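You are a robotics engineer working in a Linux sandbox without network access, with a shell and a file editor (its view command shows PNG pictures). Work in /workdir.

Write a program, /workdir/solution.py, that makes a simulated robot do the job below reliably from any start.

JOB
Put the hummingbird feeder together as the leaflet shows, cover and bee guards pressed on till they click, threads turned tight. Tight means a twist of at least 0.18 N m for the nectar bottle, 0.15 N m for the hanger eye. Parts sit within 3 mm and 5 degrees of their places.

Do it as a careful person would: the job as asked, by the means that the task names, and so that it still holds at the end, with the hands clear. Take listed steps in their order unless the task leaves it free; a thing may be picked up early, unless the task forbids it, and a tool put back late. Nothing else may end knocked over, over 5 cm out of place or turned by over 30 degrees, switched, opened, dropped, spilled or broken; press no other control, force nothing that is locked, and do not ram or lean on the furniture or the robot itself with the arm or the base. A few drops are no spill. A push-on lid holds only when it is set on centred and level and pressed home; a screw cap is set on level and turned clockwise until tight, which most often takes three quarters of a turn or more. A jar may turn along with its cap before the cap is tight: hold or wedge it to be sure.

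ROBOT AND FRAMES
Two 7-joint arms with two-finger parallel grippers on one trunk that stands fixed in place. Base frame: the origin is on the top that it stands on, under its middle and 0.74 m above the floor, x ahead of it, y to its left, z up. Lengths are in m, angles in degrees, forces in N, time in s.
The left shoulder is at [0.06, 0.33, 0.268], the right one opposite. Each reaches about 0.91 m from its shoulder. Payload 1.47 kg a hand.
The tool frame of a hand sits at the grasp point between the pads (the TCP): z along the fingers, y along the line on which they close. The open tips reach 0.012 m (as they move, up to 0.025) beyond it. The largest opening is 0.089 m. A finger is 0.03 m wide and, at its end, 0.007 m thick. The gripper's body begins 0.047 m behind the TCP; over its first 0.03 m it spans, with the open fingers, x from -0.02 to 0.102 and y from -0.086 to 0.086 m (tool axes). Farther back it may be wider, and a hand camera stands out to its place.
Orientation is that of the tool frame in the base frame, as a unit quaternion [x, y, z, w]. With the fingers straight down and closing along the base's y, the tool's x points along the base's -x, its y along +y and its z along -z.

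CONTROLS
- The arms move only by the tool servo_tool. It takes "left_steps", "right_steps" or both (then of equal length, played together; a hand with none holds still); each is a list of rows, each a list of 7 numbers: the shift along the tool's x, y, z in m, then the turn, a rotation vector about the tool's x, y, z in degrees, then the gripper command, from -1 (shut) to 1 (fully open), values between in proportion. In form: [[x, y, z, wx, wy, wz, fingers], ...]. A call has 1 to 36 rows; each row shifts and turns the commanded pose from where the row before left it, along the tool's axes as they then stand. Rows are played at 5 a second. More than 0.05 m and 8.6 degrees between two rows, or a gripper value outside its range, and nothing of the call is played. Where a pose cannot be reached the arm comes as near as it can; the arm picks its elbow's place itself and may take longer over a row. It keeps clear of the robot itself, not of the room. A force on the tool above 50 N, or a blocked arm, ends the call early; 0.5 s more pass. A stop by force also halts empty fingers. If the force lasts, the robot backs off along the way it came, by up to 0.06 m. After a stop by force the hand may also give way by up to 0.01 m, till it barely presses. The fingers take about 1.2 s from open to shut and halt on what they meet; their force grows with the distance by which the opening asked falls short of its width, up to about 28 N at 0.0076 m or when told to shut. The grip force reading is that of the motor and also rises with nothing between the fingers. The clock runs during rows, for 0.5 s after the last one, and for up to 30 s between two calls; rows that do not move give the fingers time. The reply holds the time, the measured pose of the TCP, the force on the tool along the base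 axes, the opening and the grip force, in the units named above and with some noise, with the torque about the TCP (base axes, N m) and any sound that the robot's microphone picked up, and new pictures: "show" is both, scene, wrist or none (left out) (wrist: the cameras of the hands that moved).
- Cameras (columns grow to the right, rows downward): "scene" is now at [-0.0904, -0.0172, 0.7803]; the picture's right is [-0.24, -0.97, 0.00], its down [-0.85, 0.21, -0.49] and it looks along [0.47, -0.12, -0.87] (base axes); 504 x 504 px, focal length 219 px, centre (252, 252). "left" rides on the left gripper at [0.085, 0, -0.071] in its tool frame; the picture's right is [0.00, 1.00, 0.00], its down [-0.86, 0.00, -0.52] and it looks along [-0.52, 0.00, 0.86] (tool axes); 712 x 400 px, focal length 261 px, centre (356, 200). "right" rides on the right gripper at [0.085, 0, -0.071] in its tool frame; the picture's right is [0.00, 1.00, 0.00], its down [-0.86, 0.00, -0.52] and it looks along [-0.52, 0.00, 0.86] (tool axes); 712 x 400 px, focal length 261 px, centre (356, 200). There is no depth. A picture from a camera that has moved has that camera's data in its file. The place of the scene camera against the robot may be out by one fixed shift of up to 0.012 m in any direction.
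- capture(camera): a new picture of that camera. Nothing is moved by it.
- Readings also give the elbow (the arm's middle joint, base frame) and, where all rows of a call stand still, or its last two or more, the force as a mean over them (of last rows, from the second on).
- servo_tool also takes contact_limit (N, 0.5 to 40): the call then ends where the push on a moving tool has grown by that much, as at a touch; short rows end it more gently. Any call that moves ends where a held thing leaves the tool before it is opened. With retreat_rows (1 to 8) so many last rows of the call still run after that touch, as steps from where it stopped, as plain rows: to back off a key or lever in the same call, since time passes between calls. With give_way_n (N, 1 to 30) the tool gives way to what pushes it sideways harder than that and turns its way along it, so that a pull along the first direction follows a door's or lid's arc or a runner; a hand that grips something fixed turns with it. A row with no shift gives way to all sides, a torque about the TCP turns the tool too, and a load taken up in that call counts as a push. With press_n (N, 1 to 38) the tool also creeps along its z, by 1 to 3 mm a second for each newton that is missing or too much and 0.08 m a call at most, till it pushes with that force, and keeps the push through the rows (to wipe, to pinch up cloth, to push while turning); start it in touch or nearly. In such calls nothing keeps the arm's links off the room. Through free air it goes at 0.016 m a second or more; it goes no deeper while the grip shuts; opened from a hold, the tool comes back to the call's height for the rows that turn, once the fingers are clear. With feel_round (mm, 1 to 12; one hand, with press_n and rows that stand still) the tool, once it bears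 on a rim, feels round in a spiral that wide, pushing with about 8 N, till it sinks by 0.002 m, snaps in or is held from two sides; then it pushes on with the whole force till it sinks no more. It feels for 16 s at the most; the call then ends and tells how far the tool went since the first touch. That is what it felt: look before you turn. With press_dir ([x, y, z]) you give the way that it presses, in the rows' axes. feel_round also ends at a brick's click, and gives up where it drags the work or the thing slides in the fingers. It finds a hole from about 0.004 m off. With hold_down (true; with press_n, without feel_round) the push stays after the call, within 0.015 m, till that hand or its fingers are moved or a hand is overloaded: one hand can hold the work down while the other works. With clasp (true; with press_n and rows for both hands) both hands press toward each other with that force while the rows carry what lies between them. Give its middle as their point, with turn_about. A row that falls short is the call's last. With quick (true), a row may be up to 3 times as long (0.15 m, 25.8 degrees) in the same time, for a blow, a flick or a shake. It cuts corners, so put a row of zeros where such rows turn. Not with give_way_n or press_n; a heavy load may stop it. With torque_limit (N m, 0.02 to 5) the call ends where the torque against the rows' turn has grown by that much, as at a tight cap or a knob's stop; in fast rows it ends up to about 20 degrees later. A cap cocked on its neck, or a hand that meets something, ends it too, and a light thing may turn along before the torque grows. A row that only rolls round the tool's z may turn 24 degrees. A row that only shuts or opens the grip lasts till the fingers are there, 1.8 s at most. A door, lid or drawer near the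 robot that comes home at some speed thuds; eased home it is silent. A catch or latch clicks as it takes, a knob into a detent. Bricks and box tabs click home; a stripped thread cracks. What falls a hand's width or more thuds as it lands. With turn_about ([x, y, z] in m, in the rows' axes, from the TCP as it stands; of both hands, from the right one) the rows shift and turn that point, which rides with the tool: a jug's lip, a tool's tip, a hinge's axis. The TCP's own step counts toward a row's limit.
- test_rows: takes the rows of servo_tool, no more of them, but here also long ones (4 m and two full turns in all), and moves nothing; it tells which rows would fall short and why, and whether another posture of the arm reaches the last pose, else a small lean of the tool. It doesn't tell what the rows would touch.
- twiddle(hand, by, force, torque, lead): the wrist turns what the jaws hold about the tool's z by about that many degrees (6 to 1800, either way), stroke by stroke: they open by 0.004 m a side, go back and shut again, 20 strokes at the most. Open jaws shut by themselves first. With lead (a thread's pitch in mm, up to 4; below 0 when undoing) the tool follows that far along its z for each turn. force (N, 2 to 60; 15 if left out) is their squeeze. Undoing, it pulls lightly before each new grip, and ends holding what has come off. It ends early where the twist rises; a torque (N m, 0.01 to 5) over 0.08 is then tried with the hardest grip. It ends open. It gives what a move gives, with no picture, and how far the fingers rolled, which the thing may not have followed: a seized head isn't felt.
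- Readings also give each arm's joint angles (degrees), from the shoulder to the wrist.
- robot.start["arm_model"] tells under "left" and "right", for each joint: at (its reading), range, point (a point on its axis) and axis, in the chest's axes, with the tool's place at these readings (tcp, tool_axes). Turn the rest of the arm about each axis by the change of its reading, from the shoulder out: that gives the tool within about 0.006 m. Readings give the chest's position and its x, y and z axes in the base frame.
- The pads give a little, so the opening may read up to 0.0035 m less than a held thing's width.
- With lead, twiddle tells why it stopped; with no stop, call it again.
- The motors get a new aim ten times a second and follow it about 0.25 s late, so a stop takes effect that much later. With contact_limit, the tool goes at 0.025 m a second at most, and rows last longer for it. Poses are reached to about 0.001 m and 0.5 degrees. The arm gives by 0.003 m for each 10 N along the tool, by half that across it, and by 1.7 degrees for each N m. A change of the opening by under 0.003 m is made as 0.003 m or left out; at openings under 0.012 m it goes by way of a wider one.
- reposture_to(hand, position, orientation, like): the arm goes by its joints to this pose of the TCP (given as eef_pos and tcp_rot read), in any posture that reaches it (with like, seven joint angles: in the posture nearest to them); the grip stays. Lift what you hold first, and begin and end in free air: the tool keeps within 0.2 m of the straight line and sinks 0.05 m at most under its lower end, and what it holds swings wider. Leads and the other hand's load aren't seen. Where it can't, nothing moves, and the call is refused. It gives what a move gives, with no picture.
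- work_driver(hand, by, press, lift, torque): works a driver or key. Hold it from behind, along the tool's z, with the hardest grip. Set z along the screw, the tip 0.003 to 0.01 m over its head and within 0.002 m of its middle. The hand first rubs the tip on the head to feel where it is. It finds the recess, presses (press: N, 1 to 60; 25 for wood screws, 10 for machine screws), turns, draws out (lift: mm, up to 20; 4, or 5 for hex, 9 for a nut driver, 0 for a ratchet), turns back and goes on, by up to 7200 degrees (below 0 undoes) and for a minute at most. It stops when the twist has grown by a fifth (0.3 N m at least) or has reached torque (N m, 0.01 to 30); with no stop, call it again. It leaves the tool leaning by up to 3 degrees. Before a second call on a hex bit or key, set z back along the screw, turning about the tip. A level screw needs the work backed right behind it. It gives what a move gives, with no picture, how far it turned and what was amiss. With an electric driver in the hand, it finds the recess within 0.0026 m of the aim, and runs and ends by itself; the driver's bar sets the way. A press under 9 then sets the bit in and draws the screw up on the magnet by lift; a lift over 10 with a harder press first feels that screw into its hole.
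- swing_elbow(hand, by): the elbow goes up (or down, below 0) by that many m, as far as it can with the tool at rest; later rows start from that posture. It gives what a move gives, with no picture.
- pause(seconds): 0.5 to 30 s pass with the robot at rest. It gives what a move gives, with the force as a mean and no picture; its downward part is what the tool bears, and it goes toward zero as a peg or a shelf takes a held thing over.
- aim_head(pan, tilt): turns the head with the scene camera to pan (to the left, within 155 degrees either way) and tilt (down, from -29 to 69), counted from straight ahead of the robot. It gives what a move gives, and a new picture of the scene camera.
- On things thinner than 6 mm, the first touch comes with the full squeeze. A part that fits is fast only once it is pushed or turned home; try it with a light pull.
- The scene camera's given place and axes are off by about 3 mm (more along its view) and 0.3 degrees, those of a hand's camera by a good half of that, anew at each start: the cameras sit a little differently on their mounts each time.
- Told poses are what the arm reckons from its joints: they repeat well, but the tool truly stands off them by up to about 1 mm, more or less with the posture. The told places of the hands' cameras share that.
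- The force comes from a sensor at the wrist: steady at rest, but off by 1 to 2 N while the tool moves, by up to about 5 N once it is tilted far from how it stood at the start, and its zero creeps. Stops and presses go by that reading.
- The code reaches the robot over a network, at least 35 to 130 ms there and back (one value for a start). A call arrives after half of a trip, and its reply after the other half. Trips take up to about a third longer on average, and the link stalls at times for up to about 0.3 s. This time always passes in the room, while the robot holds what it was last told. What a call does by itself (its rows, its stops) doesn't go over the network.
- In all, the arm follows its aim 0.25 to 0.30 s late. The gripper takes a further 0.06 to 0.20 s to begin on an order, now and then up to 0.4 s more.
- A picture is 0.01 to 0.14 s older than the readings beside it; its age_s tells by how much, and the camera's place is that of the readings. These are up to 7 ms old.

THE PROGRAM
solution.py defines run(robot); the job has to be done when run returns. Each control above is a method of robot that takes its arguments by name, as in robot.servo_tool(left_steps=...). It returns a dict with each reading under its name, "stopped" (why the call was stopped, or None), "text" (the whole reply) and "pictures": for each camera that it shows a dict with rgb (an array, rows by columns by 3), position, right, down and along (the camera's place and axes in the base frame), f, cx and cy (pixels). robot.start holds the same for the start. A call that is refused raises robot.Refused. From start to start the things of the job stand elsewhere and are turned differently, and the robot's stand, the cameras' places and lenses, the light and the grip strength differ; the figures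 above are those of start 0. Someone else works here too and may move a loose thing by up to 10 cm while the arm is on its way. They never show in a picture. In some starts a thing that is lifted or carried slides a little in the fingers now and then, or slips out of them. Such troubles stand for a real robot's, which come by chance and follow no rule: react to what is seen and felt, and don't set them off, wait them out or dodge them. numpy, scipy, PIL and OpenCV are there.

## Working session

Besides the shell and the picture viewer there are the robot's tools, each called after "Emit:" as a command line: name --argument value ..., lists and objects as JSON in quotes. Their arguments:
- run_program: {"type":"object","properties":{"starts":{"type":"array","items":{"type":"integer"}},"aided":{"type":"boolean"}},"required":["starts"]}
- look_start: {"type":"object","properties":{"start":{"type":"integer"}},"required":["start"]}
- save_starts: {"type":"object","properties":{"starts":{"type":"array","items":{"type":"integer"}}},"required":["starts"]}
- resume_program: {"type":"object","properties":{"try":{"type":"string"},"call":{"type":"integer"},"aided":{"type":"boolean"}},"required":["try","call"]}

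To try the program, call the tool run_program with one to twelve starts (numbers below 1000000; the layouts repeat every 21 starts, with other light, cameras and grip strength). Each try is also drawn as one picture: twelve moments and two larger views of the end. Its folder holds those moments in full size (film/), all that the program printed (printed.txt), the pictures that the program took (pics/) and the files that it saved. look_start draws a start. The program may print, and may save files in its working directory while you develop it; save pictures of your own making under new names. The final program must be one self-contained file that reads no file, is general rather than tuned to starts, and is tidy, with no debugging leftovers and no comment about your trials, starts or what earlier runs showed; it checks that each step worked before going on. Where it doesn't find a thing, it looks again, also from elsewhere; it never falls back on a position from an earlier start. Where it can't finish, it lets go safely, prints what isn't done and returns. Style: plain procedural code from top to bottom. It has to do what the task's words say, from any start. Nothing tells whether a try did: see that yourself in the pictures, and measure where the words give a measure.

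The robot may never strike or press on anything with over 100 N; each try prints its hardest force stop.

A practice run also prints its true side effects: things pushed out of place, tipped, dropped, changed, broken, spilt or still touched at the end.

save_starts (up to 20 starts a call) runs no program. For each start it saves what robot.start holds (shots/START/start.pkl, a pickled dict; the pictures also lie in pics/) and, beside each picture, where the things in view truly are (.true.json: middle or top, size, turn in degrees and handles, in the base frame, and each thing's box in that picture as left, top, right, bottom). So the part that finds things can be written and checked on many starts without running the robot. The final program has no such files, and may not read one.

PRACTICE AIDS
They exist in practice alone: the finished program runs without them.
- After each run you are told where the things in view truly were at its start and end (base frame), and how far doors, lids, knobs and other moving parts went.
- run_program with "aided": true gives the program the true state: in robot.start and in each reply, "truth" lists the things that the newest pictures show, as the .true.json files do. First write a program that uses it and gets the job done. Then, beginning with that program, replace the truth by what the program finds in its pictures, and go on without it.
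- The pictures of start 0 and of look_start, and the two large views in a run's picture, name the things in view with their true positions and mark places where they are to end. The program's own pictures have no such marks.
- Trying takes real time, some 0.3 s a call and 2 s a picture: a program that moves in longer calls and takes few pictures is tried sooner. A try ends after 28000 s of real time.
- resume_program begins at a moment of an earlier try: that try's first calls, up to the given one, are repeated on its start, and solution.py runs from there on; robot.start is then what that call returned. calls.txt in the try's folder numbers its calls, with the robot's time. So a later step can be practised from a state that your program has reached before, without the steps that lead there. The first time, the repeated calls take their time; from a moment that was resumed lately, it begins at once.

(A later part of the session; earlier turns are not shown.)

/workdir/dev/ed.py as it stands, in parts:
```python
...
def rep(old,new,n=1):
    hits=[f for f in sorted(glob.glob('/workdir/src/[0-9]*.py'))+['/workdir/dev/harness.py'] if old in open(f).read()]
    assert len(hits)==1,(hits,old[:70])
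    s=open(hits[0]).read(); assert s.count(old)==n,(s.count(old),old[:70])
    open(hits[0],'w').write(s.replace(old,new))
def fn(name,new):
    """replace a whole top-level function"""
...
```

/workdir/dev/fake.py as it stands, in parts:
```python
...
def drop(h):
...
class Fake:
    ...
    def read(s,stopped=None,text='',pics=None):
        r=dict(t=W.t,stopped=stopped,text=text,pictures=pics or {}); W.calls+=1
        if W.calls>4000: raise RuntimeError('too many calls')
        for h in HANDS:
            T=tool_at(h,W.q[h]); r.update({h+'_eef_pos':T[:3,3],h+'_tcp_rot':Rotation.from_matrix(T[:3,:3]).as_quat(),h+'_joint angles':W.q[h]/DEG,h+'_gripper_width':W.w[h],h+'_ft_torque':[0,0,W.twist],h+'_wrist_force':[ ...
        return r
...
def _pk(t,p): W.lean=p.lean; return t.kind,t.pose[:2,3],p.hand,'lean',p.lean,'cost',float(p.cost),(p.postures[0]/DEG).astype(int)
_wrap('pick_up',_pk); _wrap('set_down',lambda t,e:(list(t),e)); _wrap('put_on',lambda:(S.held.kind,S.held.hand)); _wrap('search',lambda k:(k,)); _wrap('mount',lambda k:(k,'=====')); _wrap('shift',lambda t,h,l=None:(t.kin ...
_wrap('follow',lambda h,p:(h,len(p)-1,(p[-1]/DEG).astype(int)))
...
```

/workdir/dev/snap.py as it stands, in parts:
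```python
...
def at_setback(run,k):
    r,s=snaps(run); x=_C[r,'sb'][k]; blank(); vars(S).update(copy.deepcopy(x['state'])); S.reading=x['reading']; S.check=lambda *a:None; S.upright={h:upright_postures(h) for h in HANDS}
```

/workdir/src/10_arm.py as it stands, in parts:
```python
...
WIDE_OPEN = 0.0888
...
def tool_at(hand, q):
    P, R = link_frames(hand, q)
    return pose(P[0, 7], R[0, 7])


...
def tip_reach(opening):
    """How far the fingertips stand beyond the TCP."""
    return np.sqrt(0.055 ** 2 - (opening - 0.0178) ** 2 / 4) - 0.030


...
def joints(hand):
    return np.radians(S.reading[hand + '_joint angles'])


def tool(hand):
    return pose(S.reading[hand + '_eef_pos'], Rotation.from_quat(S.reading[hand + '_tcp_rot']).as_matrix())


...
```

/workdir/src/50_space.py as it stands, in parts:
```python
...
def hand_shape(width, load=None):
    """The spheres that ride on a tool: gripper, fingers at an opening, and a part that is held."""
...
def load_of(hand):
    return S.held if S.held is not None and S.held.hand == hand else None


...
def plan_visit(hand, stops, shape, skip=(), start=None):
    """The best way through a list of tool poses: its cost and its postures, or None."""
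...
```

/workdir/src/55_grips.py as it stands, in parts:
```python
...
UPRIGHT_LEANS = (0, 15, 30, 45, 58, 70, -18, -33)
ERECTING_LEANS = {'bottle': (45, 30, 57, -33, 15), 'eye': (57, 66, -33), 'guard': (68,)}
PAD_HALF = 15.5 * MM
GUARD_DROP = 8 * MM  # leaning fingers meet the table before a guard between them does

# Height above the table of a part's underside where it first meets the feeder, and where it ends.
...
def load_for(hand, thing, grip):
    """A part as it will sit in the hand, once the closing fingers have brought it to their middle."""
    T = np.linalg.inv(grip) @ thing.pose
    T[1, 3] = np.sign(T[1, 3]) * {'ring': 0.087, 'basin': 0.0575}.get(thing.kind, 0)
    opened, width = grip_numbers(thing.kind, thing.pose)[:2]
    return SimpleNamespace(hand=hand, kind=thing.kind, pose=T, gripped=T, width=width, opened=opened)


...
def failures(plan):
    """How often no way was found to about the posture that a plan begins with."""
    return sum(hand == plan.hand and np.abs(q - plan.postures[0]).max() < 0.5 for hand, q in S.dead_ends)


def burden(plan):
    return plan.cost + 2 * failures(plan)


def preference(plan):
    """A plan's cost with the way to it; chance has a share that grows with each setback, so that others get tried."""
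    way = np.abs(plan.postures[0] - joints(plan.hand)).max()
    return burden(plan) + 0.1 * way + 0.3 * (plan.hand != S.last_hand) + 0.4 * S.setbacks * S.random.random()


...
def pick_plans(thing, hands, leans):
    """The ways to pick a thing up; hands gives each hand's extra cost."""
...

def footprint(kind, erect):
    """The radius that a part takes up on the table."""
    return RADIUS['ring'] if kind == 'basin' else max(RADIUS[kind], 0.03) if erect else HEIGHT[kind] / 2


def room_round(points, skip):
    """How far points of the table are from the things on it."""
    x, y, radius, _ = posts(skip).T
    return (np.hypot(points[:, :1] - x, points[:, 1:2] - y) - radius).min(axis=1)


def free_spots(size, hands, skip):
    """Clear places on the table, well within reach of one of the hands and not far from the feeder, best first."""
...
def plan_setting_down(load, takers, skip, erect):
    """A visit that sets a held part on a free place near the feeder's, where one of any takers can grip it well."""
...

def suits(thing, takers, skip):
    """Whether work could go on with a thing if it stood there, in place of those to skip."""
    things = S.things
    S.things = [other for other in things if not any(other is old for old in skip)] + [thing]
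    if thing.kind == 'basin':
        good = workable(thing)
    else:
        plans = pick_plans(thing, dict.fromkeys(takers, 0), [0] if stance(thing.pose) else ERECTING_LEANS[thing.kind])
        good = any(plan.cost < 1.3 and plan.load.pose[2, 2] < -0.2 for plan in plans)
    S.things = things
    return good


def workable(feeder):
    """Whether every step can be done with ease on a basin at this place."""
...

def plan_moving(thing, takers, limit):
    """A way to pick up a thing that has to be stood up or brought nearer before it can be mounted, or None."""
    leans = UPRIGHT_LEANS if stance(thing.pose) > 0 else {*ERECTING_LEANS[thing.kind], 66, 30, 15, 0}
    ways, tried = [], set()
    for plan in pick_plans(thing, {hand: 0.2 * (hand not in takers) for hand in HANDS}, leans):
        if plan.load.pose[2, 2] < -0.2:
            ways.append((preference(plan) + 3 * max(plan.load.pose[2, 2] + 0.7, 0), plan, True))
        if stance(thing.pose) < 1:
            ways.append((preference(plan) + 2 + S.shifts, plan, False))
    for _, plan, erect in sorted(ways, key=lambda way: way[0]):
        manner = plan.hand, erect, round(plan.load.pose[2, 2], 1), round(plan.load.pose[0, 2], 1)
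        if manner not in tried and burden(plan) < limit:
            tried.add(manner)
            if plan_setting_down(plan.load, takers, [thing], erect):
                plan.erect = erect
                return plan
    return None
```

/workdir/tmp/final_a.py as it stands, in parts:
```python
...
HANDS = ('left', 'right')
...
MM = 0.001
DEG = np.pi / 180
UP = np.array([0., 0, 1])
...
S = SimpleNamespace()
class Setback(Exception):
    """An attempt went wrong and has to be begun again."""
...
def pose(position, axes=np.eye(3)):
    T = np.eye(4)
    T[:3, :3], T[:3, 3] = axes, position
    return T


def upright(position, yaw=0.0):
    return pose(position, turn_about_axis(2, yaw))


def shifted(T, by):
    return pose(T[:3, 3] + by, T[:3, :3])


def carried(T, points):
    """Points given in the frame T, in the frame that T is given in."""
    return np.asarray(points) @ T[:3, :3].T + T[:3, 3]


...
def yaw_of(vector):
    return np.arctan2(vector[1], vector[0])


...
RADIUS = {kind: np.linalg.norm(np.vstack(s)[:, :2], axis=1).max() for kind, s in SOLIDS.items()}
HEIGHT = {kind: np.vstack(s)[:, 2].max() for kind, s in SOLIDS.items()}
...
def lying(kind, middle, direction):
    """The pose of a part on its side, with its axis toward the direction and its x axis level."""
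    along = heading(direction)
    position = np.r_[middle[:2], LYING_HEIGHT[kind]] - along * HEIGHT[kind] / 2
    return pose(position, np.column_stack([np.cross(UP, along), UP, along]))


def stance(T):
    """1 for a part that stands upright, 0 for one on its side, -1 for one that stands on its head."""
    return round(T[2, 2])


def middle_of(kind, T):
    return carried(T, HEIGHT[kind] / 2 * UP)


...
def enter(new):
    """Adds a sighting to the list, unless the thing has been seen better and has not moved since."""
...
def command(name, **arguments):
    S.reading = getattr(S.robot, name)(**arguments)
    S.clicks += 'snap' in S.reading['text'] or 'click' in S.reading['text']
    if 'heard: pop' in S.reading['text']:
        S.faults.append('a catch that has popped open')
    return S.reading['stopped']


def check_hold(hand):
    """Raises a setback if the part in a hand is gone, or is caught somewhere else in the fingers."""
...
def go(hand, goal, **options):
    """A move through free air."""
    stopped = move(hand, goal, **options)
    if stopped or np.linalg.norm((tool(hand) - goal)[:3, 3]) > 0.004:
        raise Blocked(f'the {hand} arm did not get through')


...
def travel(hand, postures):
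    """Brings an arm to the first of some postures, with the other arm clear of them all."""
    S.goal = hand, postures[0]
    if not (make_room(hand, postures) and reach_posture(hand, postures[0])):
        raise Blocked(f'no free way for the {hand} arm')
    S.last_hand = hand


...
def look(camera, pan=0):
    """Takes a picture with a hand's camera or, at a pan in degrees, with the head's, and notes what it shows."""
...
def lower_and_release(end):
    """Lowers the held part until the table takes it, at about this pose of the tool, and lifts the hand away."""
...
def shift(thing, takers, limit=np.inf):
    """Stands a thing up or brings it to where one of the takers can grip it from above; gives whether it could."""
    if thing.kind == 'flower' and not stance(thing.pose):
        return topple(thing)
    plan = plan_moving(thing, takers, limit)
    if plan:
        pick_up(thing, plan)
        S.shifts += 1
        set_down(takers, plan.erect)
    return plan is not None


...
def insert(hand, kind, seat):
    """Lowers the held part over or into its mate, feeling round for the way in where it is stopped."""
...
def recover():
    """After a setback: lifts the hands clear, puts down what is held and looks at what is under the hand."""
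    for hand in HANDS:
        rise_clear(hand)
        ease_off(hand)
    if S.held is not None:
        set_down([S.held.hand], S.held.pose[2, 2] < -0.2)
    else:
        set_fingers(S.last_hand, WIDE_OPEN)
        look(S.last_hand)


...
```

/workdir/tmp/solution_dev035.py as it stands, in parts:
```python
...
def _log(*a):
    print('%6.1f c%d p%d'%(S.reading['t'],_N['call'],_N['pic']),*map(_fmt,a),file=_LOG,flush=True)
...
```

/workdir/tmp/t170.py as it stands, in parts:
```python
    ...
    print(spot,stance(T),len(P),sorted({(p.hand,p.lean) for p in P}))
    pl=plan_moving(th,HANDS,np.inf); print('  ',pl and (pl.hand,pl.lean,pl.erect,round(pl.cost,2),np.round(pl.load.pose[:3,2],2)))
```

```bash
cd /workdir; for f in $(grep -l "slipped" runs/0{19,22,23,27,34,35,43}_*/log.txt); do awk -v f=$f '/gripped/{g=$1; gl=$5" "$9} /held thing left/{s=$1; sl=$5} /SETBACK the .* slipped/{printf "%s %s dt=%.1f %s\n", substr(f,6,12), gl, s-g, sl}' $f; done; cat > tmp/t171.py <<'EOF'
import os; os.chdir('/workdir/dev')
exec(open('/workdir/dev/snap.py').read())
at_setback('043_start170',3)
print(S.leaflet[:3,3], S.table)
S.things=[x for x in S.things if x.kind not in('guard',)]
spots=free_spots(0.03,HANDS,[]); print(np.round(spots,2)[:6])
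for spot in spots[:3]:
  for d in (0.3,1.8,3.5):
    th=SimpleNamespace(kind='guard',pose=lying('guard',spot,d),trust=9999,misses=0)
    S.things=[x for x in S.things if x.kind!='guard']+[th]
    P=[p for p in pick_plans(th,{h:0 for h in HANDS},(68,62,57,-33,-28,-22)) if p.load.pose[2,2]<-0.2]
    print(np.round(spot,2),d,[(p.hand[0],p.lean,round(float(p.cost),1), plan_setting_down(p.load,[],[th],True) is not None) for p in P])
EOF
python tmp/t171.py
```

```text
019_start93/ moat [692.3,227.2,26.4] dt=2.2 reposture_to
022_start100 ring [152.1,-458.6,31.2] dt=1.1 servo_tool
022_start101 eye [338.6,50.9,30.1] dt=1.1 servo_tool
022_start99/ guard [514.8,-67.1,28.2] dt=-470.9 
023_start112 eye [219.8,95.5,30.6] dt=1.0 servo_tool
023_start113 flower [817.5,215.,29.9] dt=2.4 reposture_to
023_start113 flower [262.9,165.2,26.1] dt=2.2 reposture_to
023_start117 eye [251.9,-2.7,56.7] dt=2.2 servo_tool
034_start136 flower [598.1,266.4,26.3] dt=6.0 reposture_to
034_start136 flower [788.3,216.6,29.7] dt=5.6 reposture_to
035_start133 eye [451.9,-274.7,56.9] dt=1.0 servo_tool
035_start148 bottle [89.2,153.,39.1] dt=6.0 reposture_to
043_start166 flower [742.1,-265.1,26.8] dt=6.4 reposture_to
043_start170 cover [131.,168.3,48.3] dt=1.0 servo_tool
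043_start170 guard [182.3,27.3,28.] dt=1.0 servo_tool
043_start170 guard [-6.8,217.8,32.2] dt=7.5 reposture_to
043_start175 cover [118.9,-172.7,48.2] dt=1.0 servo_tool
[ 0.706 -0.155  0.   ] [[ 1.     0.     1.14 ]
 [ 0.     1.     0.405]
 [-1.     0.     0.34 ]
 [-0.    -1.     0.425]]
[[ 0.35 -0.15  0.  ]
 [ 0.25 -0.13  0.  ]
 [ 0.52  0.12  0.  ]
 [ 0.47  0.2   0.  ]
 [ 0.55  0.2   0.  ]
 [ 0.17 -0.15  0.  ]]
[ 0.35 -0.15  0.  ] 0.3 []
[ 0.35 -0.15  0.  ] 1.8 [('l', -22, 3.8, False), ('r', -22, 3.3, False)]
[ 0.35 -0.15  0.  ] 3.5 [('l', -33, 2.5, False), ('l', -28, 2.2, False), ('l', -22, 2.0, False), ('r', -22, 3.9, False)]
[ 0.25 -0.13  0.  ] 0.3 [('l', -33, 2.5, False), ('l', -28, 2.2, False), ('l', -22, 2.0, False), ('l', 68, 1.7, True), ('l', 62, 0.9, True), ('l', 57, 0.9, False), ('r', -33, 2.3, False), ('r', -28, 2.4, False), ('r', -22, 2.4, False), ('r', 62, 1.6, True), ('r', 57, 1.7, False)]
[ 0.25 -0.13  0.  ] 1.8 [('l', -33, 3.1, False), ('l', -28, 2.9, False), ('l', -22, 2.5, False), ('l', 68, 2.1, True), ('l', 62, 1.7, True), ('l', 57, 1.0, False), ('r', -33, 2.8, False), ('r', -28, 2.8, False), ('r', -22, 2.9, False), ('r', 68, 1.6, True), ('r', 62, 0.8, True), ('r', 57, 0.8, False)]
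[ 0.25 -0.13  0.  ] 3.5 [('l', -33, 2.5, False), ('l', -28, 2.2, False), ('l', -22, 2.0, False), ('l', 68, 2.6, True), ('l', 62, 2.3, True), ('l', 57, 2.2, False), ('r', -33, 4.4, False), ('r', -28, 4.2, False), ('r', -22, 3.6, False)]
[0.52 0.12 0.  ] 0.3 [('l', -33, 2.3, False), ('l', -28, 2.0, False), ('l', -22, 1.9, False)]
[0.52 0.12 0.  ] 1.8 [('l', -33, 2.8, False), ('l', -28, 2.4, False), ('l', -22, 2.1, False), ('l', 68, 2.2, True), ('l', 62, 1.2, True), ('l', 57, 1.2, False), ('r', -22, 2.3, False)]
[0.52 0.12 0.  ] 3.5 [('l', -22, 3.6, False), ('r', -22, 3.4, False)]
```

```bash
cd /workdir; sed -n 1,188p src/45_measure.py
```

```text
# ---------------------------------------------------------------- measuring in close pictures

FINGER_EDGES = [((11, 45, 11.47), (-11, 45, 11.47), 12), ((-15.56, 45, 8), (-15.65, 45, -21), 14),
                ((15.77, 47.5, 10.87), (15.77, 51, 10.87), 5), ((15.77, 51.59, -3), (15.77, 51.54, 9), 8)]
PORT_TOP = 33 * MM

# An edge of a held part that the hand's camera sees well: its upper side (-1) or both its sides (0).
SLIDE_MARKS = {'cover': (SOLIDS['cover'][0], 0), 'guard': (SOLIDS['guard'][0], 0), 'bottle': (solid((26, 119)), -1),
               'moat': (solid((27, 2.3), (27, 14)), 0), 'eye': (solid((11, 2.5)), -1)}


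def nudged(T, change, pivot=None):
    """A pose shifted and turned in its own axes, about its origin or about a point given in its frame."""
    R = Rotation.from_rotvec(change[3:6]).as_matrix()
    return T @ pose(change[:3] + (0 if pivot is None else pivot - R @ pivot), R)


def falling_edges(image, pixels, normals, reach):
    """For each pixel, where the image falls most steeply along its normal, and by how much it falls there."""
    along = np.arange(-reach - 1.5, reach + 1.6, 0.25)
    spots = pixels[:, None] + along[:, None] * normals[:, None]
    sideways = (normals[:, ::-1] * [1, -1])[:, None]
    profile = sum(sample(image, spots + k * sideways) for k in (-0.8, 0, 0.8)) / 3
    slope = -ndimage.gaussian_filter1d(profile, 2.5, axis=1, order=1, mode='nearest')
    row, at = np.arange(len(pixels)), slope[:, 6:-6].argmax(axis=1) + 6
    before, peak, after = slope[row, at - 1], slope[row, at], slope[row, at + 1]
    offset = along[at] + np.clip(0.125 * (before - after) / np.minimum(before - 2 * peak + after, -1e-9), -0.25, 0.25)
    fall = (profile[row, at - 6] - profile[row, at + 6]) * (peak >= np.maximum(before, after))
    return pixels + offset[:, None] * normals, fall


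def calibrate(hand, view):
    """Finds how the hand's camera sits on its mount from the edges of the wide open fingers."""
    points, tangents = [], []
    for side in (1, -1):
        for a, b, n in FINGER_EDGES:
            a, b = (np.array([a, b]) * [1, side, 1] * MM)[::side]
            points.append(np.linspace(a, b, n))
            tangents.append(np.tile(b - a, (n, 1)))
    points, tangents = np.vstack(points), np.vstack(tangents)

    def pixels(x, where=points):
        return project(SimpleNamespace(pose=nudged(CAMERA_MOUNT, x), f=view.f, centre=view.centre), where)

    x, spread = np.zeros(7), np.array([0.0017] * 3 + [0.002] * 3 + [0.3])
    for reach in (10, 5, 3):
        run = pixels(x, points + 0.01 * tangents) - pixels(x)
        normals = run[:, ::-1] * [1, -1] / np.linalg.norm(run, axis=1)[:, None]
        found, fall = falling_edges(view.rgb.mean(axis=2), pixels(x), normals, reach)
        clear = fall > 0.1
        fit = least_squares(lambda y: np.r_[(((found - pixels(y)) * normals).sum(axis=1) + y[6]) * clear,
                                            0.15 * y / spread],
                            x, loss='cauchy', f_scale=0.3 if reach < 6 else 1.5, x_scale=spread)
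        x = fit.x
    S.mountings[hand].append(np.r_[(clear & (np.abs(fit.fun[:-7]) < 0.4)).mean(), x])
    best = np.array(sorted(S.mountings[hand], key=lambda found: -found[0])[:7])
    S.mount[hand] = nudged(CAMERA_MOUNT, np.median(best[best[:, 0] > best[0, 0] - 0.1, 1:], axis=0))


def outline_points(view, solids, T):
    """Points on the outline of some solids, in their frame, and the outward normals in the picture."""
    points, normals = [], []
    for k, corners in enumerate(solids):
        pixels = project(view, carried(T, corners))
        hull = cv2.convexHull(pixels.astype(np.float32), returnPoints=False)[:, 0]
        a, b = hull, np.roll(hull, -1)
        run = pixels[b] - pixels[a]
        length = np.linalg.norm(run, axis=1)
        total = np.r_[0, np.cumsum(length)]
        marks = np.arange(0, total[-1], max(1.5, total[-1] / 160))
        side = np.searchsorted(total, marks, 'right') - 1
        share = ((marks - total[side]) / length[side])[:, None]
        here = corners[a[side]] * (1 - share) + corners[b[side]] * share
        covered = grown(silhouette(view, solids[:k] + solids[k + 1:], T), 1)
        free = sample(covered, project(view, carried(T, here))[None], 1)[0] == 0
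        points.append(here[free])
        normals.append(((run / length[:, None])[side, ::-1] * [1, -1])[free])
    return np.vstack(points), np.vstack(normals)


def fit_outline(view, solids, image, T, spread, pivot=None):
    """Fits a pose to the edges of a part's colour; gives it with the share of the outline that was found.

    The spread tells how far the pose may be out along and about each of its own axes."""
    spread, change, share = np.maximum(spread, 1e-7), np.zeros(6), 0
    pixel = np.linalg.norm(carried(T, solids[0].mean(axis=0)) - view.pose[:3, 3]) / view.f
    first = np.clip(max(spread[:3].max(), 0.04 * spread[3:].max()) / pixel, 3, 14)
    for reach in (first, max(first / 2, 3), 2.5, 1.75):
        points, normals = outline_points(view, solids, nudged(T, change, pivot))
        if len(points) < 12:
            return T, 0
        found, fall = falling_edges(image if reach < 3 else np.minimum(image, 0.3),
                                    project(view, carried(nudged(T, change, pivot), points)), normals, reach)
        beyond = sample(image, (found + 2.5 * normals)[None])[0]
        clear = (fall > 0.05) & (beyond < 0.04 + 0.6 * fall)

        def misfit(x):
            gaps = ((found - project(view, carried(nudged(T, x, pivot), points))) * normals).sum(axis=1)
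            return np.r_[(gaps - x[6]) * clear, 0.5 * x[:6] / spread, 3 * x[6]]

        fit = least_squares(misfit, np.r_[change, 0], loss='cauchy', f_scale=reach / 4, x_scale=np.r_[spread, 1])
        change, share = fit.x[:6], (clear & (np.abs(fit.fun[:-7]) < 1)).mean()
    return nudged(T, change, pivot), share


def find_dot(view, image, T, radius, reach):
    """The dark dot on a bright ground nearest the origin of T in its xy plane: its offset there, and its contrast."""
    step = radius / 8
    grid = level_grid(np.zeros(3), reach + 2.2 * radius, step)
    patch = sample(image, project(view, carried(T, grid)))
    smooth = cv2.GaussianBlur(patch, (0, 0), 2.5)
    ground = np.min([np.roll(smooth, shift, (0, 1)) for shift in np.round(circle(13.5, 0, 12)[:, :2]).astype(int)], 0)
    depth = np.where(flat_distance(grid, 0) <= reach, ground - smooth, -9)
    at = np.unravel_index(depth.argmax(), depth.shape)
    if depth[at] <= 0:
        return np.zeros(3), 0
    offset, dark = grid[at], np.clip((ground[at] - patch) / depth[at] - 0.25, 0, 0.4)
    for _ in range(3):
        weights = dark * (flat_distance(grid, offset) < 1.5 * radius) + 1e-9
        offset = (grid * weights[..., None]).sum(axis=(0, 1)) / weights.sum()
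    return offset, depth[at] / max(ground[at], 0.1)


def round_profile(view, image, T, radii, z):
    """An image along circles about a part's axis, by degrees, with the five fifths of the turn laid on each other."""
    pixels = project(view, carried(T, np.array([circle(radius, z, 360) for radius in radii])))
    values = sample(image, pixels).mean(axis=0)
    values -= ndimage.median_filter(values, 73, mode='wrap')
    return np.sort(values.reshape(5, 72), axis=0)[1:4].mean(axis=0)


def port_profile(view, T):
    """How much the picture shows dark dots at the tops of a cover's ports, by degrees over a fifth of the turn."""
    spots, contrasts = np.vstack([circle(0.7 * MM, 0, 3), circle(3.2 * MM, 0, 8)])[:, None], []
    for radius in PORT_CIRCLE + np.array([-0.7, 0, 0.7]) * MM:
        red = sample(view.rgb[..., 0], project(view, carried(T, circle(radius, PORT_TOP, 360) + spots)))
        contrasts.append(1 - red[:3].mean(axis=0) / (red[3:].min(axis=0) + 0.01))
    return np.max(contrasts, axis=0).clip(0).reshape(5, 72).sum(axis=0)


def turned_to_peak(T, profile, width):
    peak = ndimage.gaussian_filter1d(profile, width, mode='wrap').argmax()
    return T @ upright([0, 0, 0], wrapped(peak * DEG, FIFTH))


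def redness(view):
    return 1 - view.rgb[..., 1] / np.maximum(view.rgb[..., 0], 0.05)


def shows(view, kind, T):
    """The share of a part's outline, at this pose, that the picture fills with the part's colour."""
    area = silhouette(view, SOLIDS[kind], T)
    if kind == 'ring':
        area &= ~silhouette(view, RING_HOLE, T)
    least = {'red': 0.1, 'green': 0.04, 'yellow': 0.12, 'white': 0.6}[COLOUR[kind]]
    return (strength(view, COLOUR[kind])[area] > least).sum() / max(area.sum(), 1)


def fit_resting(view, image, kind, T, reach):
    """Fits the outline of a part that rests on the table."""
    spread = [reach, reach, 0, 0, 0, 0] if stance(T) else [reach, 0, reach, 0, 0.2, 0]
    solids = SOLIDS[kind][:1] if kind == 'eye' and stance(T) else SOLIDS[kind]
    return fit_outline(view, solids, image, T, spread, HEIGHT[kind] / 2 * UP)


def measure_guard(view, image, T, reach):
    """A guard is on its head if it shows its bore, upright if it shows its dot, and else lies along its flutes."""
    def red(P, points):
        return sample(view.rgb[..., 0], project(view, carried(P, points)))

    def merit(P, share):
        facing = circle(1, 0, 36) @ P[:3, :3].T @ rays(view, project(view, P[:3, 3])) < -0.4
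        wall = red(P, np.array([circle(0.0078, z, 36)[facing] for z in np.linspace(0.0015, 0.0095, 7)]))
        return share - 10 * np.median(wall.std(axis=0)) / (wall.mean() + 0.01)

    place, top = upright(middle_of('guard', T) * [1, 1, 0]), pose(HEIGHT['guard'] * UP)
    T, share = fit_resting(view, image, 'guard', place @ top @ np.diag([1., -1, -1, 1]), reach)
    if np.percentile(red(T, circle(0.003)[None]), 70) < 0.78 * np.percentile(red(T, circle(0.0063)[None]), 25):
        return T, share
    T, share = fit_resting(view, image, 'guard', place, reach)
    offset, contrast = find_dot(view, image, T @ top, 1.3 * MM, 2.5 * MM)
    if contrast > 0.1 or share < 0.25:
        return T @ pose(offset), share
    fits = [fit_resting(view, image, 'guard', lying('guard', T[:3, 3], k * 20 * DEG), reach / 2) for k in range(18)]
    P, share = max(fits, key=lambda fit: merit(*fit))
    return P, share * (merit(P, share) > 0.6)
```

```bash
cd /workdir; sed -n 222,299p src/45_measure.py; cat dev/res.py; cat src/build.sh; cat dev/lg.sh; cat dev/ed.py
```

```text
def has_slid(view, load):
    """Whether the picture is clear that a part which is held from above has slid along the fingers."""
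    mark, facing = SLIDE_MARKS[load.kind]
    points, normals = outline_points(view, [mark], view.tool @ load.pose)
    used = (normals[:, 1] * facing if facing else np.abs(normals[:, 1])) > 0.5
    slides = np.arange(-12, 12.1, 0.5) * MM
    pixels = project(view, carried(view.tool, carried(load.pose, points[used]) + slides[:, None, None] * UP))
    image = strength(view, COLOUR[load.kind])
    fall = sample(image, pixels - 1.2 * normals[used]) - sample(image, pixels + 1.2 * normals[used])
    merit = np.sqrt(np.maximum(fall, 0)).mean(axis=1)
    S.log('slide', load.kind, slides[merit.argmax()] / MM, merit.max(), merit[np.abs(slides) < 2.6 * MM].max())  # dev
    return merit[np.abs(slides) < 2.6 * MM].max() < 0.8 * merit.max()


def port_pose(feeder, port, z):
    return feeder @ upright(PORT_CIRCLE * heading(port * FIFTH) + z * UP, port * FIFTH)


def port_dots(view, T):
    """Where the picture shows the dark dots on the ports or on their guards, by port, if the feeder is about at T."""
    dots = {}
    for port in range(5):
        round_it = project(view, carried(port_pose(T, port, 0.0575), circle(0.004)[None]))
        guarded = np.median(sample(strength(view, 'yellow'), round_it)) > 0.2
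        top = port_pose(T, port, 0.0598 if guarded else 0.0555)
        offset, contrast = find_dot(view, view.rgb[..., 0], top, (1.3 if guarded else 1.8) * MM, 3.5 * MM)
        if contrast > 0.15 and sample(view.clear, round_it, 0).mean() > 0.7:
            dots[port] = carried(top, offset)
    return dots


def read_ports(view, T, focus):
    """The feeder's pose from the dots on its ports and guards, or None if they are unclear."""
    flowers = sum(kind == 'flower' for kind, _ in S.mounted)
    profile = -round_profile(view, redness(view), T, (0.045, 0.046, 0.047), 0.0555 if flowers < 2 else 0.05)
    turns = [T @ upright([0, 0, 0], turn * DEG) for turn in range(-36, 36, 6)]
    for start in [T, turned_to_peak(T, profile, 1 if flowers < 2 else 5)] + turns:
        dots = port_dots(view, start)
        weights = np.array([[2 if port == focus else 1] for port in dots])

        def moved(x):
            return start @ upright([x[0], x[1], 0], x[2])

        def misfit(x):
            gaps = [(port_pose(moved(x), port, 0)[:2, 3] - dot[:2]) / MM for port, dot in dots.items()]
            return np.r_[(np.array(gaps) * weights).ravel(), x[:2] / MM / 8]

        if len(dots) > 1:
            fit = least_squares(misfit, np.zeros(3), loss='soft_l1', f_scale=0.5, x_scale=[MM, MM, DEG])
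            gaps = np.linalg.norm(fit.fun[:-2].reshape(-1, 2) / weights, axis=1)
            S.log('dots fit', fit.x / [MM, MM, DEG], gaps)  # dev
            if (gaps < 0.8).sum() >= min(3, len(dots)) and np.linalg.norm(fit.x[:2]) < 2.5 * MM:
                return moved(fit.x)
    return None


def measure_feeder(view, T, kind, port):
    """The feeder's exact pose, taken from the features that matter for mounting this kind of part, or None."""
    mounted = [name for name, _ in S.mounted]
    if 'bottle' in mounted:
        stud = solid((4, 177 if 'moat' in mounted else 173), (4, 188.5), (3.5, 189))
        image = view.rgb @ np.float32([1, 0, -1] if 'moat' in mounted else [0, 1, -1])
        T, share = fit_outline(view, [stud], image, T, [0.006, 0.006, 0, 0, 0, 0])
        S.log('stud share', share)  # dev
        return T if share > 0.4 else None
    solids = ([solid((65, 22.5), (65, 35.5), (63, 37.5))] if 'cover' in mounted else
              [solid((60.5, 20), (60, 32.5), (58.5, 34))] if 'ring' in mounted else SOLIDS['basin'])
    T, share = fit_outline(view, solids, strength(view, 'red'), T, [0.006, 0.006, 0, 0, 0, 0])
    S.log('feeder outline', T[:2, 3] / MM, share)  # dev
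    if share < 0.25:
        return None
    if kind == 'cover' and 'cover' not in mounted:
        return turned_to_peak(T, round_profile(view, strength(view, 'green'), T, (0.072, 0.075, 0.078), 0.013), 1.5)
    return read_ports(view, T, port) if 'cover' in mounted and kind != 'bottle' else T



# dev: go on from a moment of an earlier try, with that try's state (resume at the call of a picture)
import glob as _g
_survey=survey
def _state(robot):
    for f in sorted(_g.glob('/workdir/runs/*/calls.pkl'))[::-1]:
        if os.path.basename(os.path.dirname(f)) not in open('/workdir/tmp/res.txt').read().split(): continue
        C=pickle.load(open(f,'rb'))
        if any(abs(c[2]['t']-robot.start['t'])<0.35 and np.allclose(c[2]['right_eef_pos'],robot.start['right_eef_pos'],atol=0.003) and np.allclose(c[2]['left_eef_pos'],robot.start['left_eef_pos'],atol=0.003) for c in C):
            sn=[x for x in pickle.load(open(f.replace('calls','snap'),'rb')) if x['n']>0 and x['reading']['t']<robot.start['t']+0.35]
            return sn[-1]['state']
def survey():
    st=_state(S.robot); st.pop('aim'); vars(S).update(st)
    S.cells=level_grid(np.zeros(3),1.2,0.025).reshape(-1,3); S.cells=S.cells[inside_table(S.cells)>0.01]
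    _log('RESUMED',len(S.mounted)); _SKIP[0]=len(S.mounted)
_SKIP=[0]; _mount=mount
def mount(kind):
    if _SKIP[0]: _SKIP[0]-=1; return
    _mount(kind)
#!/bin/bash
cd /workdir
if [ "$1" = dev ]; then cat src/[0-9]*.py dev/harness.py $2 > solution.py; else cat src/[0-9]*.py | grep -v '  # dev$' > solution.py; fi
python -m py_compile solution.py && wc -l solution.py
#!/bin/bash
# lg.sh run from to
f=$(ls -d /workdir/runs/$1* | head -1)/log.txt
awk -v a=${2:-0} -v b=${3:-99999} '$1>=a && $1<=b' $f | grep -v -E "${4:-hover err|believed feeder|dots fit|feeder outline|> recover|TEXT heard: snap}" | cut -c1-${5:-170} | sed 's/  */ /g'
import glob
def rep(old,new,n=1):
    hits=[f for f in sorted(glob.glob('/workdir/src/[0-9]*.py'))+['/workdir/dev/harness.py'] if old in open(f).read()]
    assert len(hits)==1,(hits,old[:70])
    s=open(hits[0]).read(); assert s.count(old)==n,(s.count(old),old[:70])
    open(hits[0],'w').write(s.replace(old,new))
def fn(name,new):
    """replace a whole top-level function"""
    import re
    for f in sorted(glob.glob('/workdir/src/[0-9]*.py')):
        s=open(f).read(); m=re.search(r'^def %s\(.*?(?=^\n\n\S|\Z)'%name,s,re.S|re.M)
        if m:
            tail=s[m.end():]
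            body=new.strip('\n')+'\n' if new.strip() else ''
            if not body: tail=tail[2:]
            elif not tail: body+='\n\n'
            open(f,'w').write(s[:m.start()]+body+tail); return
    assert 0,name
```

```bash
cd /workdir; cp -r src tmp/src_ctx10
cat > tmp/ed1.py <<'EOF'
import sys; sys.path.insert(0,'dev')
from ed import *
rep("'guard': (68,)}","'guard': (62, 67)}")
rep("GUARD_DROP = 8 * MM  # leaning fingers meet the table before a guard between them does\n","")
rep('''def stance(T):''','''def resting(kind, spot, yaw, way_up):
    """The pose of a part on the table: upright (1), on its side (0) or on its head (-1)."""
    flip = pose(HEIGHT[kind] * UP, np.diag([1., -1, -1])) if way_up < 0 else np.eye(4)
    return upright(spot * [1, 1, 0], yaw) @ flip if way_up else lying(kind, spot, yaw)


def stance(T):''')
rep('''    return SimpleNamespace(hand=hand, kind=thing.kind, pose=T, gripped=T, width=width, opened=opened)''',
'''    return SimpleNamespace(hand=hand, kind=thing.kind, pose=T, gripped=T, width=width, opened=opened,
                           way_up=stance(thing.pose))''')
fn('footprint','''
def footprint(kind, way_up):
    """The radius that a part takes up on the table."""
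    return RADIUS['ring'] if kind == 'basin' else max(RADIUS[kind] if way_up else HEIGHT[kind] / 2, 0.03)
''')
fn('plan_setting_down','''
def plan_setting_down(load, takers, skip, way_up):
    """A visit that sets a held part on a free place near the feeder's, where one of any takers can grip it well.

    Leaning fingers may meet the table before a small part does, which is then let go just above it."""
    kind, tool_uppermost = load.kind, upright([0, 0, 0], -np.pi / 2 - yaw_of(load.pose[2]))
    tips = np.array([[-PAD_HALF, 0, 0], [PAD_HALF, 0, 0]]) + tip_reach(load.width) * UP
    for spot in free_spots(footprint(kind, way_up), takers or [load.hand], skip):
        plans = []
        for yaw in np.arange(0, 360, 24) * DEG:
            place = resting(kind, spot, yaw, way_up) @ (np.eye(4) if way_up else tool_uppermost)
            end = place @ np.linalg.inv(load.pose)
            end = shifted(end, np.clip(0.002 - carried(end, tips)[:, 2].min(), 0, 0.011) * UP)
            stops = [shifted(end, 0.085 * UP), end, shifted(end, 0.12 * UP)]
            plan = plan_visit(load.hand, stops, hand_shape(load.opened, load), skip)
            if plan and not failures(plan):
                plan.place = place
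                plans.append(plan)
        for plan in sorted(plans, key=preference)[:3]:
            if not takers or suits(SimpleNamespace(kind=kind, pose=plan.place), takers, skip):
                return plan
    return None
''')
fn('suits','''
def suits(thing, takers, skip):
    """Whether work could go on with a thing if it stood there, in place of those to skip."""
    things, way_up = S.things, stance(thing.pose)
    S.things = [other for other in things if not any(other is old for old in skip)] + [thing]
    if thing.kind == 'basin':
        good = workable(thing)
    else:
        plans = pick_plans(thing, dict.fromkeys(takers, 0), [0] if way_up > 0 else ERECTING_LEANS[thing.kind])
        good = any(plan.cost < 1.3 and (way_up < 0 or plan.load.pose[2, 2] < -0.2) for plan in plans)
    S.things = things
    return good
''')
fn('plan_moving','''
def plan_moving(thing, takers, limit):
    """A way to pick up a thing that has to be stood up or brought nearer before it can be mounted, or None.

    A part on its head is stood up by way of its side."""
    way_up, ways, tried = stance(thing.pose), [], set()
    leans = UPRIGHT_LEANS if way_up > 0 else {*ERECTING_LEANS[thing.kind], 66, 45, 30, 15, 0, -18, -33}
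    for plan in pick_plans(thing, {hand: 0.2 * (hand not in takers) for hand in HANDS}, leans):
        along = plan.load.pose[2, 2]
        if along < -0.2:
            ways.append((preference(plan) + 3 * max(along + 0.7, 0), plan, 1))
        if way_up < 0 and along < 0.5:
            ways.append((preference(plan), plan, 0))
        if way_up < 1:
            ways.append((preference(plan) + 2 + S.shifts, plan, way_up))
    for _, plan, end in sorted(ways, key=lambda way: way[0]):
        manner = plan.hand, end, round(plan.load.pose[2, 2], 1), round(plan.load.pose[0, 2], 1)
        if manner not in tried and burden(plan) < limit:
            tried.add(manner)
            if plan_setting_down(plan.load, takers, [thing], end):
                plan.way_up = end
                return plan
    return None
''')
fn('set_down','''
def set_down(takers, ways_up):
    """Sets the held part on a free place of the table, in the first of some stances that can be managed."""
    load, hand = S.held, S.held.hand
    for _ in range(3):
        plans = (plan_setting_down(load, hands, [], way_up) for way_up in ways_up for hands in (takers, []))
        plan = next(filter(None, plans), None)
        if plan is None:
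            break
        travel(hand, plan.postures)
        look(hand)
        if room_round(middle_of(load.kind, plan.place)[None], [])[0] > footprint(load.kind, stance(plan.place)):
            go(hand, shifted(plan.stops[1], 0.025 * UP), step=0.01, contact_limit=8)
            lower_and_release(plan.stops[1])
            enter(SimpleNamespace(kind=load.kind, pose=plan.place, trust=2000, misses=0))
            S.feeder_yaw = yaw_of(plan.place[:3, 0]) if load.kind == 'basin' else S.feeder_yaw
            return
    raise Setback(f'no place to set the {load.kind} down')
''')
rep("set_down(takers, plan.erect)","set_down(takers, [plan.way_up])")
rep("set_down([S.held.hand], S.held.pose[2, 2] < -0.2)","set_down([S.held.hand], [1] * (S.held.pose[2, 2] < -0.2) + [S.held.way_up])")
EOF
python tmp/ed1.py; grep -n "erect\b" src/*.py dev/fake.py | head; src/build.sh dev
cat > tmp/t171.py <<'EOF'
import os; os.chdir('/workdir/dev')
exec(open('/workdir/dev/snap.py').read())
import time
at_setback('043_start170',3)
base=[x for x in S.things if x.kind not in('guard',)]
for spot,w,d in [((0.161,0.004),-1,0),((0.03,-0.073),0,0),((0.03,-0.073),0,1.5),((0.03,-0.073),0,3),((0.03,-0.073),1,0),((0.35,-0.15),0,0.3),((0.35,-0.15),0,1.8),((0.45,-0.2),-1,0),((0.45,-0.2),0,0),((0.52,0.12),0,0.3),((-0.005,0.22),-1,0),((-0.005,0.22),0,0),((-0.005,0.22),0,1.5)]:
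    th=SimpleNamespace(kind='guard',pose=resting('guard',np.r_[spot,0.],d,w),trust=9999,misses=0)
    S.things=base+[th]; t=time.time()
    p=plan_moving(th,HANDS,np.inf)
    print(spot,w,d,p and (p.hand,p.lean,p.way_up,round(float(p.cost),1)),round(time.time()-t,1))
EOF
python tmp/t171.py
```

```text
2379 solution.py
(0.161, 0.004) -1 0 ('left', 62, 0, 0.6) 3.6
(0.03, -0.073) 0 0 None 0.4
(0.03, -0.073) 0 1.5 None 0.2
(0.03, -0.073) 0 3 None 0.4
(0.03, -0.073) 1 0 ('left', -18, 1, 2.5) 9.4
(0.35, -0.15) 0 0.3 ('left', 15, 0, 1.1) 3.1
(0.35, -0.15) 0 1.8 ('left', 15, 0, 1.1) 12.4
(0.45, -0.2) -1 0 ('left', 62, 0, 1.0) 3.3
(0.45, -0.2) 0 0 ('left', 66, 0, 1.5) 1.1
(0.52, 0.12) 0 0.3 ('left', 30, 0, 0.8) 4.7
(-0.005, 0.22) -1 0 ('left', 62, 0, 1.0) 3.5
(-0.005, 0.22) 0 0 ('left', 62, 0, 1.1) 1.0
(-0.005, 0.22) 0 1.5 ('left', -18, 0, 3.3) 0.6
```

```bash
cd /workdir; cat > dev/drop.py <<'EOF'


# dev: lets go of a carried part now and then, to practise the recoveries
_rng=np.random.default_rng(int(time.time()*1e6)%2**31); _ARM={'load':None}; _NDROP={}
_PD={'flower':0.3,'guard':0.45,'moat':0.6,'eye':0.25,'cover':0.3,'ring':0.15,'bottle':0.1,'basin':0.2}
_MAXD={'flower':2,'guard':2}
def _drop(hand,v):
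    _ARM['load']=None; k=S.held.kind; _NDROP[k]=_NDROP.get(k,0)+1
    _log('INJECT',k,tool(hand)[:3,3]/MM,v/MM)
    f=float(np.clip(2*(S.held.width+0.014)/WIDE_OPEN-1,-1,1)); d=(v@tool(hand)[:3,:3]).tolist()
    command('servo_tool',**{hand+'_steps':[d+[0,0,0,f]]*3+[[0,0,0,0,0,0,f]]*2+[[0,0,0,0,0,0,-1]]})
    command('servo_tool',**{hand+'_steps':[[0,0,0,0,0,0,-1]]})
    S.aim[hand]=tool(hand); check_hold(hand)
_pick_up=pick_up
def pick_up(thing,plan):
    _pick_up(thing,plan); k=S.held.kind
    if _rng.random()<_PD[k] and _NDROP.get(k,0)<_MAXD.get(k,1):
        if _rng.random()<0.3: _drop(S.held.hand,np.r_[_rng.normal(0,0.003,2),0.004])
        else: _ARM['load']=S.held
_hop_to=hop_to
def hop_to(hand,q,halvings=2):
    if _ARM['load'] is not None and _ARM['load'] is load_of(hand) and _rng.random()<0.7:
        a=joints(hand); mid=a+(q-a)*_rng.uniform(0.15,0.8); _ARM['load']=None
        _hop_to(hand,mid,halvings)
        v=(tool_at(hand,q)-tool(hand))[:3,3]; v*=min(0.2,0.018/np.linalg.norm(v))
        _drop(hand,v)
    return _hop_to(hand,q,halvings)
EOF
src/build.sh dev dev/drop.py; cat dev/fake.py | head -120
```

```text
2406 solution.py
# offline logic test: python fake.py seed...   (seed<21: true layout; else a shuffled layout with troubles)
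import os; os.environ['OMP_NUM_THREADS']=os.environ['OPENBLAS_NUM_THREADS']='1'
exec(open('/workdir/dev/load.py').read())
cv2.setNumThreads(1)
import copy, traceback, io, contextlib
W=SimpleNamespace()
def size_of(t): return [(t.pose[:3,3],RADIUS[t.kind])] if stance(t.pose) else [(carried(t.pose,z*HEIGHT[t.kind]*UP),RADIUS[t.kind]) for z in (0.1,0.3,0.5,0.7,0.9)]
def room_for(t,others):
    g=[]; F=leaflet_faces(W.leaflet); low=FIXED_SPHERES[FIXED_SPHERES[:,2]<0.1]
    for p,r in size_of(t):
        p=p*[1,1,0]
        g+=[(W.table[:,2]-W.table[:,:2]@p[:2]).min()-r,(F[:,:3]@p+F[:,3]).max()-r-0.02,(flat_distance(low[:,:3],p)-low[:,3]).min()-r+0.01]
        g+=[flat_distance(p,p2)-r-(0.0905 if o.kind=='basin' and W.on else r2) for o in others if o is not t for p2,r2 in size_of(o)]
    return min(g)
def far(t): return min(flat_distance(middle_of(t.kind,t.pose),SHOULDER[h]) for h in HANDS)
def newpose(kind,p,rng):
    y=rng.uniform(0,7); return lying(kind,p,y) if kind in('bottle','eye') else upright(np.r_[p[:2],0],y)
def make(seed):
    rng=W.rng=np.random.default_rng(seed); L=seed%21; world(L); W.table,W.leaflet,W.things=S.table,S.leaflet,S.things; W.on=[]
    if seed>=21:
        old=[middle_of(t.kind,t.pose) for t in W.things]; new=[]
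        for t in sorted(W.things,key=lambda t:-RADIUS[t.kind]):
            for _ in range(3000):
                p=(middle_of(t.kind,t.pose) if t.kind=='basin' else old[rng.integers(len(old))])+rng.normal(0,0.07,3); t.pose=newpose(t.kind,p,rng)
                if room_for(t,new)>0.025 and far(t)<0.8: break
            new.append(t)
    r=rawviews(L)[0][1]; W.q={h:np.radians(r[h+'_joint angles']) for h in HANDS}; W.cmd={h:tool_at(h,W.q[h]) for h in HANDS}
    W.w=dict.fromkeys(HANDS,WIDE_OPEN); W.held=None; W.t=0; W.calls=0; W.pics=0; W.log=[]; W.twist=0; W.hits={}; W.high=0; W.sunk=0
    W.moves=set(rng.choice(40,2)) if seed>=21 else set(); W.slip=0.01 if seed>=21 and rng.random()<0.4 else 0
    W.scene={i:rawviews(L)[k][0] for i,k in ((None,0),(110,3),(-110,4),(0,5))}; W.pan=0
def log(*a): W.log.append('%5.0f '%W.t+' '.join(np.array2string(x,precision=2) if isinstance(x,np.ndarray) else '%.2f'%x if isinstance(x,float) else str(x) for x in a))
def basin(): return next((t for t in W.things if t.kind=='basin'),None)
def truthful(f):
    keep=S.table,S.leaflet,S.things,S.mounted; S.table,S.leaflet,S.things,S.mounted=W.table,W.leaflet,W.things,W.on
    try: return f()
    finally: S.table,S.leaflet,S.things,S.mounted=keep
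def collide(h,q,travel):
    p=tool_at(h,q[-1])[:3,3]; skip=[] if travel else [t for t in W.things if flat_distance(middle_of(t.kind,t.pose),p)<RADIUS[t.kind]+0.04]
    g=truthful(lambda:gaps_of(h,q,hand_shape(W.w[h],W.held if W.held and W.held.hand==h else None),skip,False,standing_spheres(OTHER[h],W.q[OTHER[h]]))).min(0)
    for n,x,lim in zip('wall leaflet floor things self fixed ownbase other'.split(),g,(0.008,0.015,0.06,0.003,0.01,0.005,0.005,0.03)):
        if x<-lim: W.hits[n]=min(W.hits.get(n,0),round(float(x+lim),3)); log('HIT',n,h,float(x+lim),p)
def drop(h):
    ld=W.held; T=tool_at(h,W.q[h])@ld.pose; W.held=None; b=basin()
    if b and T[2,2]>0.99 and abs(T[2,3]-SEAT.get(ld.kind,9))<0.012 and seat_here(ld.kind,T): 
        if ld.kind in TIGHT and W.twist==0: W.loose=ld; W.screwed=T; return
        W.on.append((ld.kind,np.linalg.inv(b.pose)@T)); W.twist=0; W.sunk=0; return
    t=SimpleNamespace(kind=ld.kind,pose=upright(T[:3,3]*[1,1,0],yaw_of(T[:3,0])) if T[2,2]>0.95 else lying(ld.kind,middle_of(ld.kind,T),yaw_of(T[:3,2])) if ld.kind in LYING_HEIGHT else upright(T[:3,3]*[1,1,0]))
    if carried(T,np.vstack(SOLIDS[ld.kind]))[:,2].min()>0.01:
        for k in range(999):
            t.pose=newpose(t.kind,T[:3,3]+W.rng.normal(0,0.01+k*0.001,3),W.rng)
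            if room_for(t,W.things)>0.005: break
        log('FELL',t.kind,T[:3,3],t.pose[:3,3])
    W.things.append(t)
def seat_here(kind,T):
    b=basin()
    if b is None or kind=='basin': return False
    return min(flat_distance(T[:3,3],port_pose(b.pose,k,0)[:3,3] if kind in('flower','guard') else b.pose[:3,3]) for k in range(5))<0.003
class Refused(Exception): pass
class Fake:
    Refused=Refused
    def read(s,stopped=None,text='',pics=None):
        r=dict(t=W.t,stopped=stopped,text=text,pictures=pics or {}); W.calls+=1
        if W.calls>4000: raise RuntimeError('too many calls')
        for h in HANDS:
            T=tool_at(h,W.q[h]); r.update({h+'_eef_pos':T[:3,3],h+'_tcp_rot':Rotation.from_matrix(T[:3,:3]).as_quat(),h+'_joint angles':W.q[h]/DEG,h+'_gripper_width':W.w[h],h+'_ft_torque':[0,0,W.twist],h+'_wrist_force':[0,0,0]})
        return r
    def pic(s,cam):
        W.pics+=1
        if cam=='scene':
            c=W.scene[0]; R=turn_about_axis(2,W.pan*DEG); o=np.array([-0.15,0,0])
            return dict(rgb=np.full((504,504,3),120,np.uint8),f=219,cx=252,cy=252,position=o+R@(c['position']-o),right=R@c['right'],down=R@c['down'],along=R@c['along'])
        return dict(rgb=np.full((400,712,3),120,np.uint8),f=261,cx=356,cy=200)
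    def capture(s,camera):
        if W.pics-14 in W.moves and S.held is None:
            p=tool_at(camera,W.q[camera])[:3,3]; t=min(W.things,key=lambda t:flat_distance(t.pose[:3,3],p)); old=t.pose
            for _ in range(99):
                t.pose=shifted(old,heading(W.rng.uniform(0,7))*W.rng.uniform(0.04,0.1))
                if room_for(t,W.things)>0.02 and far(t)<0.8 and not(t.kind=='basin' and W.on): log('MOVED',t.kind,t.pose[:3,3]); break
            else: t.pose=old
        return dict(pictures={camera:s.pic(camera)})
    def aim_head(s,pan,tilt): W.pan=pan; W.t+=2; return s.read(pics={'scene':s.pic('scene')})
    def slip(s,h):
        if W.held and W.held.hand==h and W.rng.random()<W.slip*3: drop(h); W.w[h]=0; return 'the held thing left the tool'
    def reposture_to(s,hand,position,orientation,like):
        q=np.radians(like); line=joint_line(W.q[hand],q); collide(hand,line,True); W.t+=0.8+np.abs(q-W.q[hand]).max()/0.9
        if W.held and W.held.hand==hand: W.high=max(W.high,link_frames(hand,line)[0][:,7,2].max())
        W.q[hand]=q; W.cmd[hand]=tool_at(hand,q); return s.read(s.slip(hand))
    def put(s,h,T):
        q=steered(h,W.q[h][None],T)[0]
        if (q>JOINT_MIN).all() and (q<JOINT_MAX).all(): W.q[h]=q; return True
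    def servo_tool(s,left_steps=None,right_steps=None,contact_limit=None,press_n=None,torque_limit=None):
        h='left' if left_steps else 'right'; rows=left_steps or right_steps; stopped=None; text=''; qs=[W.q[h]]; W.t+=0.6; ld=W.held if W.held and W.held.hand==h else None
        for row in rows:
            assert np.linalg.norm(row[:3])<=0.05 and (np.linalg.norm(row[3:6])<=8.6 or (abs(row[3])+abs(row[4])<1e-3 and abs(row[5])<=24) or log('BIGTURN',row)),row
            W.t+=0.2; T=W.cmd[h]=W.cmd[h]@pose(row[:3],Rotation.from_rotvec(np.radians(row[3:6])).as_matrix())
            if ld:
                P=T@ld.pose; k=ld.kind; seated=seat_here(k,P)
                if seated and press_n and k in CLICK_FORCE and press_n>=20 and not W.sunk: W.sunk=LAST_WAY[k]; text='snap'
                if seated and press_n and k in TIGHT:
                    W.sunk=min(LAST_WAY[k],W.sunk+row[5]/360*0.004)
                    if W.sunk==LAST_WAY[k]: W.twist=0.3; stopped='torque' if torque_limit else None
                gap=P[2,3]-(SEAT[k]+LAST_WAY[k]*(k!='ring')-W.sunk) if seated else carried(P,np.vstack(SOLIDS[k]))[:,2].min()
                if press_n or (gap<-1e-4 and contact_limit): T=W.cmd[h]=shifted(T,-min(gap,0.01)*UP); stopped=stopped or (None if press_n else 'touch')
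            if not s.put(h,T): log('SHORT',h,T[:3,3],W.q[h]/DEG)
            qs.append(W.q[h])
            if stopped: break
        want=(rows[-1][6]+1)/2*WIDE_OPEN; T=tool_at(h,W.q[h]); collide(h,np.array(qs),False)
        if ld and want>ld.width: drop(h); ld=None
        if not ld:
            W.w[h]=want
            if want==0 and getattr(W,'loose',None): W.held=W.loose; W.loose=None; W.held.pose=np.linalg.inv(T)@W.screwed; W.w[h]=W.held.width
            elif want==0:
                for t in W.things:
                    if any(np.abs(o.tool-T)[:3,3].max()<0.005 for o in grip_options(t.kind,t.pose,[round(np.arcsin(np.clip(T[2,0],-1,1))/DEG),W.lean])):
                        W.held=load_for(h,t,T); W.w[h]=W.held.width; W.things=[x for x in W.things if x is not t]; break
        if stopped: W.cmd[h]=T
        return s.read(stopped,text)
def all_parts(): return [(t.kind,t.pose) for t in W.things]+[(k,basin().pose@T) for k,T in W.on]
def colour_mask(view,colour):
    m=np.zeros(view.rgb.shape[:2],bool)
```

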